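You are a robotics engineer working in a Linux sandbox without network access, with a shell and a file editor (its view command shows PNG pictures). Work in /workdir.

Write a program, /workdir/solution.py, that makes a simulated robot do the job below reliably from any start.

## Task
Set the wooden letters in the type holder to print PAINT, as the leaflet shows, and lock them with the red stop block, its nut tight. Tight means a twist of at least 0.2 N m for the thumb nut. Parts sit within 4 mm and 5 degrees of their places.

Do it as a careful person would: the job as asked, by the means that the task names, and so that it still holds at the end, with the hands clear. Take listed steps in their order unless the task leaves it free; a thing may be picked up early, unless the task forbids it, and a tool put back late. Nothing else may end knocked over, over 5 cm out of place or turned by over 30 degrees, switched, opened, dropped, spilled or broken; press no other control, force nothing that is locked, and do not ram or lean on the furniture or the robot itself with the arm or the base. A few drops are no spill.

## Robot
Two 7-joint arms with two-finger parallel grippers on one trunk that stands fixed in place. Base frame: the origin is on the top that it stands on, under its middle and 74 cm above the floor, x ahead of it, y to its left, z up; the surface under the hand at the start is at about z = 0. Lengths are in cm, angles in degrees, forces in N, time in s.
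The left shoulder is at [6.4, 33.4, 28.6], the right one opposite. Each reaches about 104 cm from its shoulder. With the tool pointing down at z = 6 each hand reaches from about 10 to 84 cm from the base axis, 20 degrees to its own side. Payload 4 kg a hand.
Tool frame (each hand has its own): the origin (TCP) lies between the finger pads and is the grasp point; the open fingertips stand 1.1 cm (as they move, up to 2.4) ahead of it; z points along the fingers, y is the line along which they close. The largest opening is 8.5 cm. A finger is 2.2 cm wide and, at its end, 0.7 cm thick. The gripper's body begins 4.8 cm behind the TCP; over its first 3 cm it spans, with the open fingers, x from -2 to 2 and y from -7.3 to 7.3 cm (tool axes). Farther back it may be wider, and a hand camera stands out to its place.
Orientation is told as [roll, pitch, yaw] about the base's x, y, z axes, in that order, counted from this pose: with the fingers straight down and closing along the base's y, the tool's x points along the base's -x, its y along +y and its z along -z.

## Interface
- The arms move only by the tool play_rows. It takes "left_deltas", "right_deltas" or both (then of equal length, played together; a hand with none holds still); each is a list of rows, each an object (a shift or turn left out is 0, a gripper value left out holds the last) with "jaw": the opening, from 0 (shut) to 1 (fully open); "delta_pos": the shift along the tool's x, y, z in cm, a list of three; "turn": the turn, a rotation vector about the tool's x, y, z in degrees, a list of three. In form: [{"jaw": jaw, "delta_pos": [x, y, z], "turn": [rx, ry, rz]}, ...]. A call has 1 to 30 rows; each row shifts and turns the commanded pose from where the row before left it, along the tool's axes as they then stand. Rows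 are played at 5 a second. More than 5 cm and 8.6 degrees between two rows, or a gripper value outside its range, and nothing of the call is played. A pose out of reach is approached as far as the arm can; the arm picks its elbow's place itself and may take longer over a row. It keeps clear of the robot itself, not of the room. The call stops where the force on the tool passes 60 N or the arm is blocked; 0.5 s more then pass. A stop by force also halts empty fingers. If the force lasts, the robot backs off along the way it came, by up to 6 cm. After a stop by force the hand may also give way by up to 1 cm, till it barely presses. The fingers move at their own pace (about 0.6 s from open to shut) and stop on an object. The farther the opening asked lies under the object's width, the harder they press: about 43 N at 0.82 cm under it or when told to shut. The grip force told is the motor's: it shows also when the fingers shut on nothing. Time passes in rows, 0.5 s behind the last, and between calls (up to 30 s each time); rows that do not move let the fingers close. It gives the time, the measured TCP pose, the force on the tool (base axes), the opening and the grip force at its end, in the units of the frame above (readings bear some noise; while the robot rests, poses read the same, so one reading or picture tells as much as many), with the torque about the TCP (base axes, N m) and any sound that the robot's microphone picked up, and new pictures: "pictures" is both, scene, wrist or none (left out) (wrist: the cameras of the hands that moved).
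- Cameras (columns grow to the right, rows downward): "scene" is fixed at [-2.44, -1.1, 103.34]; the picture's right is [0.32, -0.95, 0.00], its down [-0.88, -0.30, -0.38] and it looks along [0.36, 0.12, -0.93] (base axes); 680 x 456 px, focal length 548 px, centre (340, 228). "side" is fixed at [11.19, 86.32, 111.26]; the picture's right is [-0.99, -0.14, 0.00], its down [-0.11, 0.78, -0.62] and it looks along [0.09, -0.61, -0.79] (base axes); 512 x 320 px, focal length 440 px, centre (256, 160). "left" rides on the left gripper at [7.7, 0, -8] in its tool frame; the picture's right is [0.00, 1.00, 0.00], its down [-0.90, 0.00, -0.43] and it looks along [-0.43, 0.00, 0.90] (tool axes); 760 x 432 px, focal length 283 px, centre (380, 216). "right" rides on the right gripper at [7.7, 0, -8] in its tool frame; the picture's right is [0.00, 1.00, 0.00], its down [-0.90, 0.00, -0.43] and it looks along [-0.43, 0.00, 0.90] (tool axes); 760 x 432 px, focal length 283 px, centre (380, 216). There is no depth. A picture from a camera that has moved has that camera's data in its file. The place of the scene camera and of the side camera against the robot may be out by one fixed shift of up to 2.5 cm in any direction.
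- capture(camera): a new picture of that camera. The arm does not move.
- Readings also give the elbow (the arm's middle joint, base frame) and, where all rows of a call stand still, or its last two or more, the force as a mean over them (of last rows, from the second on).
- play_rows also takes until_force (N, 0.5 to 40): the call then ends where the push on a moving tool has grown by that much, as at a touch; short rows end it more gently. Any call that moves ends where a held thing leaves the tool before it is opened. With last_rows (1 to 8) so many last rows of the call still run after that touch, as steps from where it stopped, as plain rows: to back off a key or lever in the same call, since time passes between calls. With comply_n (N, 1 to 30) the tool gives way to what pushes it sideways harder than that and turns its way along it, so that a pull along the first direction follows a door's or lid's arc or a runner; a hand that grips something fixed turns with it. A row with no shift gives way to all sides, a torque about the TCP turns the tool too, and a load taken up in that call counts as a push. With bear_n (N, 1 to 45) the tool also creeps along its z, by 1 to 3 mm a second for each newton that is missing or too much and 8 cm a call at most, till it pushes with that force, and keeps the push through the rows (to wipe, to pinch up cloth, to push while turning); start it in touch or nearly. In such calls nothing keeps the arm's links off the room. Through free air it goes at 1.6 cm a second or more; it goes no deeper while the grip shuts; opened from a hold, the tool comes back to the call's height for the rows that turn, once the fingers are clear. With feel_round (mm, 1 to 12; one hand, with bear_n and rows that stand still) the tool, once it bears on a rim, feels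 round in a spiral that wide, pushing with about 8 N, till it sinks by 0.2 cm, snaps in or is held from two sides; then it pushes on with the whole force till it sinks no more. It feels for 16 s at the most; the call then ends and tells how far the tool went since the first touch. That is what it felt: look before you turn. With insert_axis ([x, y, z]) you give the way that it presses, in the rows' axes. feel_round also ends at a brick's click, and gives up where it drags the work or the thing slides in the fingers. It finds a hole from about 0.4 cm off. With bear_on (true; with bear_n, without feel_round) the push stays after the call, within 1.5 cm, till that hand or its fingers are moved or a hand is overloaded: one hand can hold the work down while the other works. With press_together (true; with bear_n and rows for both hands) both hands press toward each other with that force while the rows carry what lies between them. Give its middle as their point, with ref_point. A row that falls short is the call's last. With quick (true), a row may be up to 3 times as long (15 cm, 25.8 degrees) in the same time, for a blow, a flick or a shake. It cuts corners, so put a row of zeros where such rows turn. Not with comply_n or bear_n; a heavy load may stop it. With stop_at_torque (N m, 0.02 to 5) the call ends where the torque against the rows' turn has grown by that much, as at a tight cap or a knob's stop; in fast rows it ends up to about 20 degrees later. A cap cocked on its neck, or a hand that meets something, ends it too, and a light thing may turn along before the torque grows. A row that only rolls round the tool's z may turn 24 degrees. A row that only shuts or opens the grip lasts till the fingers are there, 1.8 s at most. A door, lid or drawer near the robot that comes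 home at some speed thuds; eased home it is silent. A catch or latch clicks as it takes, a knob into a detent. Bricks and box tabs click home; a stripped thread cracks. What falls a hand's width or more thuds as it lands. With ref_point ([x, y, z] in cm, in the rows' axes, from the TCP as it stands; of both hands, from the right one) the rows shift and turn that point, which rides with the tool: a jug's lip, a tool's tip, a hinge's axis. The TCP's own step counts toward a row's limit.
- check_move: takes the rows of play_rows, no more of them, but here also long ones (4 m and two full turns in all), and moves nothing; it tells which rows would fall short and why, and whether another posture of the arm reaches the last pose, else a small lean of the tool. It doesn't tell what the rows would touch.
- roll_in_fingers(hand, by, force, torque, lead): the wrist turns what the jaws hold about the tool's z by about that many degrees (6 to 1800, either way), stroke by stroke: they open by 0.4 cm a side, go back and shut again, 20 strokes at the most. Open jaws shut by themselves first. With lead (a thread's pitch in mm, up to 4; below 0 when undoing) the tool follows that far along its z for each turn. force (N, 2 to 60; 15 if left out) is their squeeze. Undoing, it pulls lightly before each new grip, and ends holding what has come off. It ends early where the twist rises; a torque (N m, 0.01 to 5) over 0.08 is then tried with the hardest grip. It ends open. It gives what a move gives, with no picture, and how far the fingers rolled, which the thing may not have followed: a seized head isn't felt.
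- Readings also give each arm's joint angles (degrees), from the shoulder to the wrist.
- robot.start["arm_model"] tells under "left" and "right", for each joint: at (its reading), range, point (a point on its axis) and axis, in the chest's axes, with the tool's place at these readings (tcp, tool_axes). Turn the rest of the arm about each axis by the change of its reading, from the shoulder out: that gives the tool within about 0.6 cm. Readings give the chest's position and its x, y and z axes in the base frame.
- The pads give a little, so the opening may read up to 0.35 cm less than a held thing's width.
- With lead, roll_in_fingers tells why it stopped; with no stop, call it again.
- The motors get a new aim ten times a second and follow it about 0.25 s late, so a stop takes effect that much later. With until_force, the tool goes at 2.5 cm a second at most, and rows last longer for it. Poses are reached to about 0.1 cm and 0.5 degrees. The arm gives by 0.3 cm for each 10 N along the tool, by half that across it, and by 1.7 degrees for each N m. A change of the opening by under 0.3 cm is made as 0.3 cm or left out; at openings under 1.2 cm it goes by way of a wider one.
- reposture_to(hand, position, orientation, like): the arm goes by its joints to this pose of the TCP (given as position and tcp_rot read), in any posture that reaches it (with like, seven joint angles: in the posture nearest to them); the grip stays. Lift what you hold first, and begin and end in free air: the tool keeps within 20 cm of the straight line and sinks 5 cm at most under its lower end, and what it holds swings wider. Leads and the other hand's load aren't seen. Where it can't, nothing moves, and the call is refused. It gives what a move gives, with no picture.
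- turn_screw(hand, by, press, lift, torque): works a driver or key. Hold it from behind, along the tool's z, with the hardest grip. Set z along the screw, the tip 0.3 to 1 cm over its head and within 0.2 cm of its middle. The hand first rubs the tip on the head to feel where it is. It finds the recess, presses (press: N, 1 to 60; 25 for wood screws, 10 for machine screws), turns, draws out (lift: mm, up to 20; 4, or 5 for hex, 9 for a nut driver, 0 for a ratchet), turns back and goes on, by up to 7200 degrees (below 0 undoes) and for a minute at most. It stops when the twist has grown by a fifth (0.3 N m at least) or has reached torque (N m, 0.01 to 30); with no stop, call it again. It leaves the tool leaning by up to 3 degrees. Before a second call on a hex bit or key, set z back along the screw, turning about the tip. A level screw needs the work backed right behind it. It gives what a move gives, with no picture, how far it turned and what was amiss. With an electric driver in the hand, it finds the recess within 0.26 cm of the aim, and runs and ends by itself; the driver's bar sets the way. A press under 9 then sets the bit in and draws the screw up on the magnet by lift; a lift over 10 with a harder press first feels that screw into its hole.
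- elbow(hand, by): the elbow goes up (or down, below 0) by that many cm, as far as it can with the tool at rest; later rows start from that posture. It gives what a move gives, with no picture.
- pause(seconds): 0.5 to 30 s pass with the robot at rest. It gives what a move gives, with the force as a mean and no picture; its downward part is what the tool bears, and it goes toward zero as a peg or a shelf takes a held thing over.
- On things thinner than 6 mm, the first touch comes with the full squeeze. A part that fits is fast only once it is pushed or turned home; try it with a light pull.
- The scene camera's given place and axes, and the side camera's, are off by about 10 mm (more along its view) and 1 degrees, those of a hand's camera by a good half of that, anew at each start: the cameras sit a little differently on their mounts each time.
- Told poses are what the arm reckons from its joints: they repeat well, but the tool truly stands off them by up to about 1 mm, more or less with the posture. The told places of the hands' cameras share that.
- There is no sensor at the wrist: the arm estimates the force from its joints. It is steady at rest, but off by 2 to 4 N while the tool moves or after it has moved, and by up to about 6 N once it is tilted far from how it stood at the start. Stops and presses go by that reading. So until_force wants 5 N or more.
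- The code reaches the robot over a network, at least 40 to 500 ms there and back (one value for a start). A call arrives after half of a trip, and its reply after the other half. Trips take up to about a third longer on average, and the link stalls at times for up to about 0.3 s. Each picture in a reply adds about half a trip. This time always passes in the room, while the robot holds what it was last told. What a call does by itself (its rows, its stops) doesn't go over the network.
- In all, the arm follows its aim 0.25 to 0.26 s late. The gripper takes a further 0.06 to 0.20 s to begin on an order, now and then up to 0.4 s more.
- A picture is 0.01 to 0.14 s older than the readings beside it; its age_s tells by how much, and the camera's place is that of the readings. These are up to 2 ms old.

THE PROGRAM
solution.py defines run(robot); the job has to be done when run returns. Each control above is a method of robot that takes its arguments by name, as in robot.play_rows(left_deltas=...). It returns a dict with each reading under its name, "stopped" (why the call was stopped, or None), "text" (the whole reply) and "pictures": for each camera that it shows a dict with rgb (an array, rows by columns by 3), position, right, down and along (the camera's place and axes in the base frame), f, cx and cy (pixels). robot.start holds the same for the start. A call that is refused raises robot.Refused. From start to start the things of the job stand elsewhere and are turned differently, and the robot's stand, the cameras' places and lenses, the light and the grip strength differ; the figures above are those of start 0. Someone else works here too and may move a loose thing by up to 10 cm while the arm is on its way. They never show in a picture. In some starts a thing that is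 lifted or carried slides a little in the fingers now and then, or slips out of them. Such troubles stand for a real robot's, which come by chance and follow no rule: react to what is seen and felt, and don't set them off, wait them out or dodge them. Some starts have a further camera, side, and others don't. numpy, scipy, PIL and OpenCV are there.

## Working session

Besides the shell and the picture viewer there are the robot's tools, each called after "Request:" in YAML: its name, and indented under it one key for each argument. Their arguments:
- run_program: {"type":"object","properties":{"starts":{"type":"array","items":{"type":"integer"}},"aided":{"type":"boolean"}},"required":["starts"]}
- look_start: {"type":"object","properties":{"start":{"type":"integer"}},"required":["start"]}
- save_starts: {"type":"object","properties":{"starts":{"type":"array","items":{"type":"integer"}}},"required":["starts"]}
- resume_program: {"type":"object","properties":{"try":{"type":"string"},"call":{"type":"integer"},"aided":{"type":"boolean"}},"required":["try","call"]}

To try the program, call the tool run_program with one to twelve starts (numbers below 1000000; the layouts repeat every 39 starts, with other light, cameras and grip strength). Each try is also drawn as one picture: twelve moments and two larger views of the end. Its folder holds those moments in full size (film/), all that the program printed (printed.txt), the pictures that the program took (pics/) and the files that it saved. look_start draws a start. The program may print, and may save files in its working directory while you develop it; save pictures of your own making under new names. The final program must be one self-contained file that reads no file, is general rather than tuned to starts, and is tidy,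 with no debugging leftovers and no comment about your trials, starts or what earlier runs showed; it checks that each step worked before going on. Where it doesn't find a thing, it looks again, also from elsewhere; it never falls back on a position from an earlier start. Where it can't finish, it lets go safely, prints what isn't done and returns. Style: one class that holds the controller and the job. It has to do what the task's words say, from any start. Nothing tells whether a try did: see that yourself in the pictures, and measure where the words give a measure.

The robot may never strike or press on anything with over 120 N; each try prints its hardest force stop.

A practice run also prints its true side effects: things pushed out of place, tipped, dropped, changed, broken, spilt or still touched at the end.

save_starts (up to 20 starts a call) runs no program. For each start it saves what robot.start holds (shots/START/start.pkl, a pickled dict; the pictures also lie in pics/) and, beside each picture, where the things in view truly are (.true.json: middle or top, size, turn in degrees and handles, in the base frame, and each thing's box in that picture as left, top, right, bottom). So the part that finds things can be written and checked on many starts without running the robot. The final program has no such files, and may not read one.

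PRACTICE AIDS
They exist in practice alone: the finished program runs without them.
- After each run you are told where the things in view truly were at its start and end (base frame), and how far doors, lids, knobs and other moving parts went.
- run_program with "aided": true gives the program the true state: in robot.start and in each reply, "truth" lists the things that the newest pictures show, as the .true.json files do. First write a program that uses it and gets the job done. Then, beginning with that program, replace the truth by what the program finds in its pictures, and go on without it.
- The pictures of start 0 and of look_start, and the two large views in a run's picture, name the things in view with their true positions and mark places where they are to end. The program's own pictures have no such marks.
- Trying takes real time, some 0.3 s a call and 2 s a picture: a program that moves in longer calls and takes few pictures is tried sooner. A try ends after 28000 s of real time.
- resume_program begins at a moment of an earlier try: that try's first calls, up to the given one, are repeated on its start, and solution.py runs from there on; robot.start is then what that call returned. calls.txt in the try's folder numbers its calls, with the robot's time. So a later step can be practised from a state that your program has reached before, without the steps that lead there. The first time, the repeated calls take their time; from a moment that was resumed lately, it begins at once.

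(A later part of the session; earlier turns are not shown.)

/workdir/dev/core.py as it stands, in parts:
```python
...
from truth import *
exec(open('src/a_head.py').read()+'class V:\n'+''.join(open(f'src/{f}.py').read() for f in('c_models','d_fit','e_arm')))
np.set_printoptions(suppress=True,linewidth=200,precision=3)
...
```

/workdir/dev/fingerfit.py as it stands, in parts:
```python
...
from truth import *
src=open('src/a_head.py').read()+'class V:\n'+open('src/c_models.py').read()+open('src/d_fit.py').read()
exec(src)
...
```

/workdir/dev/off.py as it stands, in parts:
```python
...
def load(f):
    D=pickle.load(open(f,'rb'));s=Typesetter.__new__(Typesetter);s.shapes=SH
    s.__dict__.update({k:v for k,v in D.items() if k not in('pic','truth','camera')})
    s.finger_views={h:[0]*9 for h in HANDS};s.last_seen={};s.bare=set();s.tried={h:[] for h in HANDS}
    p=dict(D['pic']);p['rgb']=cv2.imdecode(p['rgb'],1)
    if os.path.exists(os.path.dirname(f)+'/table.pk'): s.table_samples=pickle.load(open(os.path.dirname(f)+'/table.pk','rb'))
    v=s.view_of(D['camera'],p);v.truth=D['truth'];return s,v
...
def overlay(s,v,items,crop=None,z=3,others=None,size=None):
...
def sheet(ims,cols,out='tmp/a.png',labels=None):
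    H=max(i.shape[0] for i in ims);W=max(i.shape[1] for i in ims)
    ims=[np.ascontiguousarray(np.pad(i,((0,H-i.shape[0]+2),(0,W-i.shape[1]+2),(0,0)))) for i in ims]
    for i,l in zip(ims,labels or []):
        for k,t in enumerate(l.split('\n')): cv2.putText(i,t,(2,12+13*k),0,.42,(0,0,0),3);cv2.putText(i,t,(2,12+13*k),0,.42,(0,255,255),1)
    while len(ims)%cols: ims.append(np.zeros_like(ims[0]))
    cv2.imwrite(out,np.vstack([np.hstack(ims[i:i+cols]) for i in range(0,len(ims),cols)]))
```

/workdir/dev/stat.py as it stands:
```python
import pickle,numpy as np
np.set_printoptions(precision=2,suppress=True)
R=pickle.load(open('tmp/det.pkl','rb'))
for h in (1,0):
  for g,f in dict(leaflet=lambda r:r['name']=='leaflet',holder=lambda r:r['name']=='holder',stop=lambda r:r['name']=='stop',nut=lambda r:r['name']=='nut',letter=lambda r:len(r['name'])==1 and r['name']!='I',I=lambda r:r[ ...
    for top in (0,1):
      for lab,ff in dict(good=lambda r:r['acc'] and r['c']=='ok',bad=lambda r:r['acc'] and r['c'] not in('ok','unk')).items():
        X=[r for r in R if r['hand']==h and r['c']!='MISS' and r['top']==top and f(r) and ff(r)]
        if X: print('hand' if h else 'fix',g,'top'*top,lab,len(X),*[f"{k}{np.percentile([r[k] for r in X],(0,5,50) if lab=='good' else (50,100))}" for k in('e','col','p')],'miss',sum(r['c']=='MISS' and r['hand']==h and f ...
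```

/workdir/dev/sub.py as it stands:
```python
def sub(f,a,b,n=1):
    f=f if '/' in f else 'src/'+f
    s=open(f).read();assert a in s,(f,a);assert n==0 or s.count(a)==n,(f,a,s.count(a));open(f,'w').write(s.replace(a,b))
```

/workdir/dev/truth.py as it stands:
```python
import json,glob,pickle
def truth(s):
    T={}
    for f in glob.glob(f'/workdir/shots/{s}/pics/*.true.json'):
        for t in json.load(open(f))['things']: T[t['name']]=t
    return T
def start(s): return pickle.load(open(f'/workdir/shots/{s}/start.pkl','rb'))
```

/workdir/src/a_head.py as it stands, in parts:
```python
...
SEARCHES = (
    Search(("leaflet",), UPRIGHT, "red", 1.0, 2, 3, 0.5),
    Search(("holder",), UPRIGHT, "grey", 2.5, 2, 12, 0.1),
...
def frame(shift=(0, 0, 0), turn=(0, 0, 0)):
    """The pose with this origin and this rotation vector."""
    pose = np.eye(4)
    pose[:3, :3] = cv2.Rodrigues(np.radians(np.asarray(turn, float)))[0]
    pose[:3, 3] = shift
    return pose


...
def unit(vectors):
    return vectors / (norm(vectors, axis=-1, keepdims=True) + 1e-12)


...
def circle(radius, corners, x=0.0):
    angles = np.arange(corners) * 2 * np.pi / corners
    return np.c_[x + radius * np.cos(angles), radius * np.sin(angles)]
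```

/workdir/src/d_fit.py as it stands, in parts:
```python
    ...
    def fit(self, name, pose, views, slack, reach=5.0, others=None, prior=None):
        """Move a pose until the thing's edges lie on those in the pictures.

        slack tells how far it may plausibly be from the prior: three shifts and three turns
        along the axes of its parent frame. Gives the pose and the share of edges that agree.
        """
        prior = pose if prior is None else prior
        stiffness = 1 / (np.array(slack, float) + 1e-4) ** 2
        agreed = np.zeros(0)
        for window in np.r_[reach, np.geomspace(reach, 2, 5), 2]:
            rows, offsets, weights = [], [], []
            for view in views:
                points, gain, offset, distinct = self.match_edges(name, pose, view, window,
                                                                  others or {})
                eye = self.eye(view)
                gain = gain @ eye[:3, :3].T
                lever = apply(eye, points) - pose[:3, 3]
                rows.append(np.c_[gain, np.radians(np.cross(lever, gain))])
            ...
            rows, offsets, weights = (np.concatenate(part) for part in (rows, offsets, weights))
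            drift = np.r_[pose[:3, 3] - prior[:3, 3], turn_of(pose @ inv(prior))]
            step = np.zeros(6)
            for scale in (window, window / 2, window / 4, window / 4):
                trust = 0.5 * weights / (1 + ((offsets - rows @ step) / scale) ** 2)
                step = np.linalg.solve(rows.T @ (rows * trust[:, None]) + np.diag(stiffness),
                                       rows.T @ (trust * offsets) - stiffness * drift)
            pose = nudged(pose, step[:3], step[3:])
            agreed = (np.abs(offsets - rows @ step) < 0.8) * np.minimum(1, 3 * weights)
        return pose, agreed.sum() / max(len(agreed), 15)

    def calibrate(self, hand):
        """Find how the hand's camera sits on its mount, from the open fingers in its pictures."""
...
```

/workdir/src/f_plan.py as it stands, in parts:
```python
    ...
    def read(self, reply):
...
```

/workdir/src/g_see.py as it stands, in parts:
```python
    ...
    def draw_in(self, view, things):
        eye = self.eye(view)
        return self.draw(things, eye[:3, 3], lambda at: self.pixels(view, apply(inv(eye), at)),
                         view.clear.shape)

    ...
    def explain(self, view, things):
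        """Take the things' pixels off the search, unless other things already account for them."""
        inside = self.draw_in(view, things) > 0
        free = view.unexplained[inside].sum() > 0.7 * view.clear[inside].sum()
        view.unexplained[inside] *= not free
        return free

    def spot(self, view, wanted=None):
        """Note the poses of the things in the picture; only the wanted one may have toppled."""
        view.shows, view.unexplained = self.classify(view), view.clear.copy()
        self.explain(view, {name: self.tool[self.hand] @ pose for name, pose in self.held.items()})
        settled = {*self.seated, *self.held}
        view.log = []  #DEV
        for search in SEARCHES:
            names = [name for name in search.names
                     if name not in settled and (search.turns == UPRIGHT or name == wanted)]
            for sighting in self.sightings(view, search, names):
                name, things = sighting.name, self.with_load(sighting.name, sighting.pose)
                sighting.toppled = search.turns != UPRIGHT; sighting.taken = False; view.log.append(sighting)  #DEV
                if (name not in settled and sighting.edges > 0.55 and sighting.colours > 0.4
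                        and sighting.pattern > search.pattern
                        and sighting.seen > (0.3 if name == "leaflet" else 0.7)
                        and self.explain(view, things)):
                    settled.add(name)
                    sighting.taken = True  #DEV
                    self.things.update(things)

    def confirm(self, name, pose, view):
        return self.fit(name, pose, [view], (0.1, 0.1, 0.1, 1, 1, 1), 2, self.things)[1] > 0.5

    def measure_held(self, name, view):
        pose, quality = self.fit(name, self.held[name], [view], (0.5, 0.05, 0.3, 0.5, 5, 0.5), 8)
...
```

View /workdir/tmp/a.png

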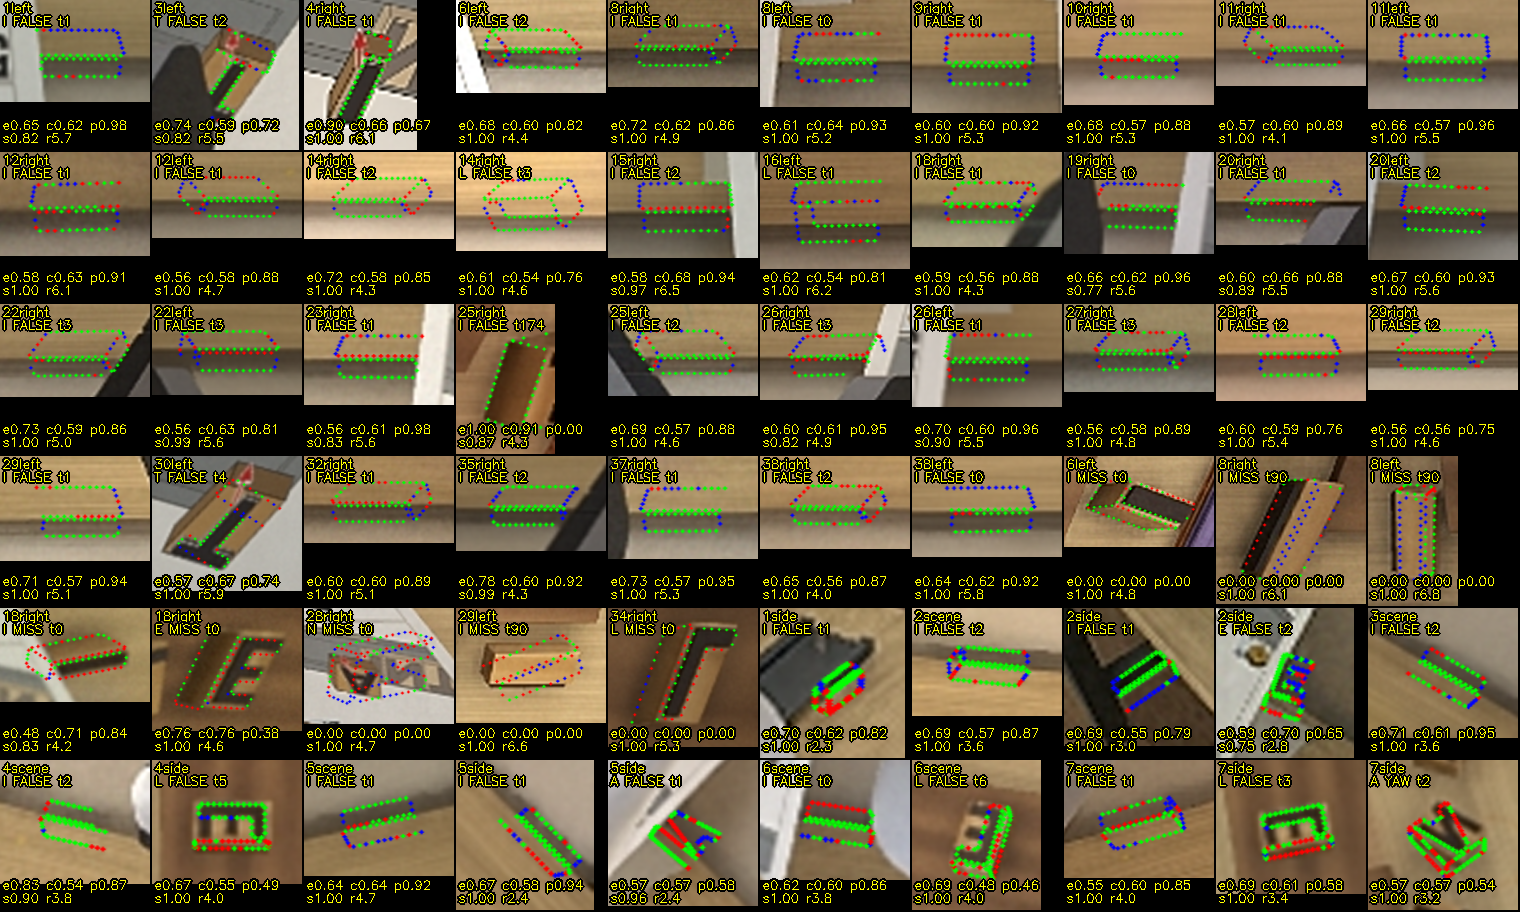

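```bash
cd /workdir; python - <<'E'
exec(open('dev/sub.py').read())
sub('d_fit.py','''            agreed = (np.abs(offsets - rows @ step) < 0.8) * np.minimum(1, 3 * weights)
        return pose, agreed.sum() / max(len(agreed), 15)
''','''        agreed = (np.abs(offsets - rows @ step) < 0.8) * np.minimum(1, 3 * weights)
        ways = (unit(rows[:, :2]) @ circle(1, 24).T) ** 2
        return pose, (agreed @ ways / np.maximum(ways.sum(axis=0), 4)).min()
''')
sub('d_fit.py','        agreed = np.zeros(0)\n','')
sub('d_fit.py','''along the axes of its parent frame. Gives the pose and the share of edges that agree.
''','''along the axes of its parent frame. Gives the pose, and the share of the edges that agree
        in the direction where they agree least.
''')
sub('a_head.py','"red", 1.0, 2, 3, 0.5)','"red", 1.0, 2, 3, 0.35)')
sub('g_see.py','''                        and self.explain(view, things)):''','''                        and (name in ("leaflet", "holder") or self.explain(view, things))):''')
sub('g_see.py','''                    self.things.update(things)

''','''                    self.things.update(things)
            masked = {"leaflet": ["leaflet"], "holder": self.seated}.get(search.names[0], ())
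            for name in self.things.keys() & masked:
                view.unexplained *= self.draw_in(view, {name: self.things[name]}) == 0

''')
E
time timeout 560 python dev/det.py 'range(39)'; python dev/stat.py
```

```text
hand {('ok', 1): 397, ('ok', 0): 129, ('FALSE', 0): 2293, ('YAW', 0): 102, ('LIE', 0): 4, ('MISS', 0): 5, ('FALSE', 1): 3, ('unk', 0): 2}
fixed {('ok', 1): 499, ('ok', 0): 168, ('YAW', 0): 219, ('FALSE', 0): 1849, ('MISS', 0): 227, ('FALSE', 1): 24, ('YAW', 1): 1, ('unk', 1): 1, ('unk', 0): 7, ('LIE', 0): 2}
dt 1.5749818782946725
hand leaflet  good 73 e[0.61 0.76 0.91] col[0.7  0.77 0.83] p[0.47 0.49 0.59] miss 0
hand holder  good 38 e[0.68 0.78 0.95] col[0.88 0.94 0.96] p[0.12 0.14 0.22] miss 0
hand stop  good 31 e[0.85 0.89 0.97] col[0.83 0.88 0.95] p[0.32 0.41 0.71] miss 0
hand nut  good 31 e[0.74 0.78 0.91] col[0.72 0.76 0.89] p[0.2  0.3  0.64] miss 0
hand letter  good 192 e[0.6  0.73 0.9 ] col[0.67 0.71 0.78] p[0.51 0.57 0.78] miss 3
hand I  good 29 e[0.59 0.63 0.78] col[0.64 0.67 0.77] p[0.45 0.51 0.76] miss 2
hand I  bad 1 e[0.62 0.62] col[0.62 0.62] p[0.96 0.96] miss 2
hand I top good 3 e[0.67 0.69 0.84] col[0.89 0.89 0.89] p[0.   0.08 0.76] miss 2
hand I top bad 2 e[0.77 0.99] col[0.83 0.91] p[0. 0.] miss 2
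fix leaflet  good 70 e[0.65 0.83 0.94] col[0.74 0.8  0.85] p[0.42 0.48 0.59] miss 0
fix leaflet  bad 1 e[0.78 0.78] col[0.81 0.81] p[0.63 0.63] miss 0
fix holder  good 61 e[0.56 0.8  0.9 ] col[0.8  0.86 0.91] p[0.13 0.14 0.28] miss 6
fix stop  good 60 e[0.72 0.88 1.  ] col[0.74 0.87 0.96] p[0.11 0.15 0.53] miss 4
fix nut  good 56 e[0.69 0.72 0.9 ] col[0.78 0.82 0.91] p[0.1  0.25 0.49] miss 14
fix letter  good 233 e[0.56 0.65 0.82] col[0.5  0.57 0.68] p[0.4  0.54 0.74] miss 159
fix letter  bad 11 e[0.65 0.82] col[0.57 0.73] p[0.48 0.69] miss 159
fix I  good 19 e[0.61 0.63 0.77] col[0.52 0.53 0.66] p[0.48 0.52 0.77] miss 44
fix I  bad 13 e[0.65 0.87] col[0.56 0.65] p[0.89 0.96] miss 44
real	2m14.695s
user	4m19.556s
sys	0m4.550s
```

```bash
cd /workdir; for r in runs/009_start{2,3,21,23}; do echo $r; grep -E '^  (held|inspect)' $r/log.txt | cut -c3-70 | tr -s ' ' | paste - - - | head -9; done
```

```text
runs/009_start2
held T 0.94 [-0.01 0.05 0.13] [0.1 0.2 0. ]	held T 0.88 [ 0.03 0.02 -0.06] [ 0. -0.9 -0. ]	inspect T [ 0.05 -0.07 0.12] [ 0.1 -0.5 0.1]
held N 0.85 [ 0.1 -0.04 0.03] [-0.1 0.3 -0. ]	held N 0.91 [ 0.01 -0. -0.03] [-0.1 -0.6 0. ]	inspect N [0.04 0.01 0.05] [-0.1 -0.4 -0.1]
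held I 0.88 [-0.15 -0.04 0.15] [-0. 1.6 -0. ]	held I 0.67 [-0.04 -0.02 0.02] [ 0. -0.8 -0.1]	inspect I [ 0.13 -0.02 0.03] [ 0.1 -0.3 -0.3]
held A 0.91 [-0.09 0.05 0.07] [ 0.2 -0. -0.1]	held A 0.94 [ 0.02 0.02 -0.01] [ 0. 0.2 -0. ]	inspect A [ 0.08 -0.02 0.07] [ 0.1 -0.4 -0.3]
held P 0.84 [-0.07 -0.02 0.04] [-0.1 -1.1 0. ]	held P 0.59 [ 0.42 0.02 -0.04] [-0. 7.2 0.1]	inspect P [0.1 0.02 0.17] [-0. -0. 0.1]
held stop 0.87 [-0.02 0.02 0.29] [0. 0.1 0.1]	held stop 0.97 [ 0.02 0. -0.02] [-0. 0.2 0. ]	inspect stop [-0.1 -0.06 0.11] [ 0.1 -0.1 0.1]
held nut 1.0 [-0.05 -0.01 0.05] [-0.1 0.6 0. ]	held nut 0.96 [-0.01 0. 0.02] [-0. 0.2 0. ]	inspect nut [ 0.27 -0.02 0.55] [-0. -0.2 -0.2]
held nut 0.43 [0.12 0.03 0.33] [0.1 5.4 0. ]	held nut 0.89 [-0.04 0.03 0.2 ] [0. 3.6 0. ]	
runs/009_start3
held T 0.92 [ 0.03 -0.01 0.04] [ 0. -0.4 -0. ]	held T 0.92 [ 0.01 -0. -0.01] [ 0.1 -0.2 -0.1]	inspect T [ 0.02 -0.01 0.11] [ 0.1 -0.3 0.3]
held N 0.9 [-0.09 0.04 0.05] [ 0.2 0.1 -0.2]	held N 0.78 [ 0.02 0.01 -0.03] [ 0. -0.3 -0.1]	inspect N [0.06 0. 0.13] [-0.2 -0.3 0.1]
held I 0.9 [-0.06 0.02 0.04] [ 0.2 -0.4 -0.2]	held I 0.57 [ 0.1 0.01 -0.07] [ 0.1 6.5 -0.1]	inspect I [0.09 0.04 0.26] [-0.1 -0.2 -0. ]
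held A 0.92 [0. 0.02 0. ] [ 0.1 -1.4 0.1]	held A 0.97 [ 0.02 -0.01 -0. ] [0. 0.3 0.1]	inspect A [0.1 0.02 0.16] [-0.2 -0.3 0. ]
runs/009_start21
held T 0.95 [-0.09 -0.04 -0. ] [-0.1 -0.5 -0.1]	held T 0.95 [ 0.01 -0.01 -0.02] [-0. -0.1 -0. ]	inspect T [ 0.18 -0. 0.13] [-0.3 -0.3 -0.3]
held N 0.74 [ 0.05 -0.02 -0.01] [-0. 0.4 -0.1]	held N 0.82 [ 0.01 -0.01 -0.04] [-0.1 -0.9 0. ]	inspect N [-0.01 0. 0.09] [-0.4 -0.2 -0. ]
held I 0.85 [-0.13 0.01 0.08] [ 0. -0.4 -0. ]	held I 0.81 [-0.01 0. 0.02] [-0. 0.1 -0. ]	inspect I [ 0.04 -0.07 0.09] [-0.2 -0.2 -0.1]
held A 0.95 [-0.03 0.01 -0.04] [ 0. -1. 0.1]	held A 0.98 [-0. -0. 0.01] [0. 0.1 0.1]	inspect A [ 0.02 -0.06 0.17] [ 0.1 -0.2 0. ]
held P 0.74 [-0.09 0.03 0.02] [-0. -1.1 0.2]	held P 0.59 [ 0.55 0.01 -0.19] [ 0. 8.7 -0. ]	held P 0.75 [ 0.09 -0.03 -0.07] [-0. -1.2 -0. ]
held P 0.88 [ 0. -0.01 0. ] [ 0. 0.2 -0.1]	inspect P [-0.02 0.02 0.08] [-0.1 -0.1 -0.2]	
runs/009_start23
held T 0.97 [-0.14 0.01 0.01] [ 0. -1.1 -0.1]	held T 0.94 [ 0.03 0. -0.03] [ 0. 0.1 -0. ]	inspect T [ 0.11 -0.08 0.24] [-0.1 0.2 -0. ]
held N 0.85 [-0.11 0.03 0.06] [0.1 0.2 0. ]	held N 0.8 [ 0. 0.01 -0.02] [-0. -0.7 0. ]	inspect N [-0.01 -0.01 0.06] [-0. -0.3 0.1]
```

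```bash
cd /workdir; cat > dev/heldv.py <<'E'
exec(open('dev/off.py').read())
ims=[];L=[]
for f in sorted(glob.glob(sys.argv[1]+'/v*')):
    D=pickle.load(open(f,'rb'))
    if not D['held']: continue
    s,v=load(f);n=next(iter(s.held))
    if n in [l.split()[1] for l in L[-1:]]: ims.pop();L.pop()
    im=overlay(s,v,[(n,v.carrier@s.held[n]),('holder',s.things['holder'])],z=2,others={**s.things,n:v.carrier@s.held[n]})
    ims.append(cv2.resize(im[:,440:1080],None,fx=.6,fy=.6,interpolation=cv2.INTER_AREA));L.append(f[-13:-4]+' '+n)
sheet(ims[:8],4,labels=L)
E
python dev/heldv.py runs/009_start3
```

```text
(no output)
```

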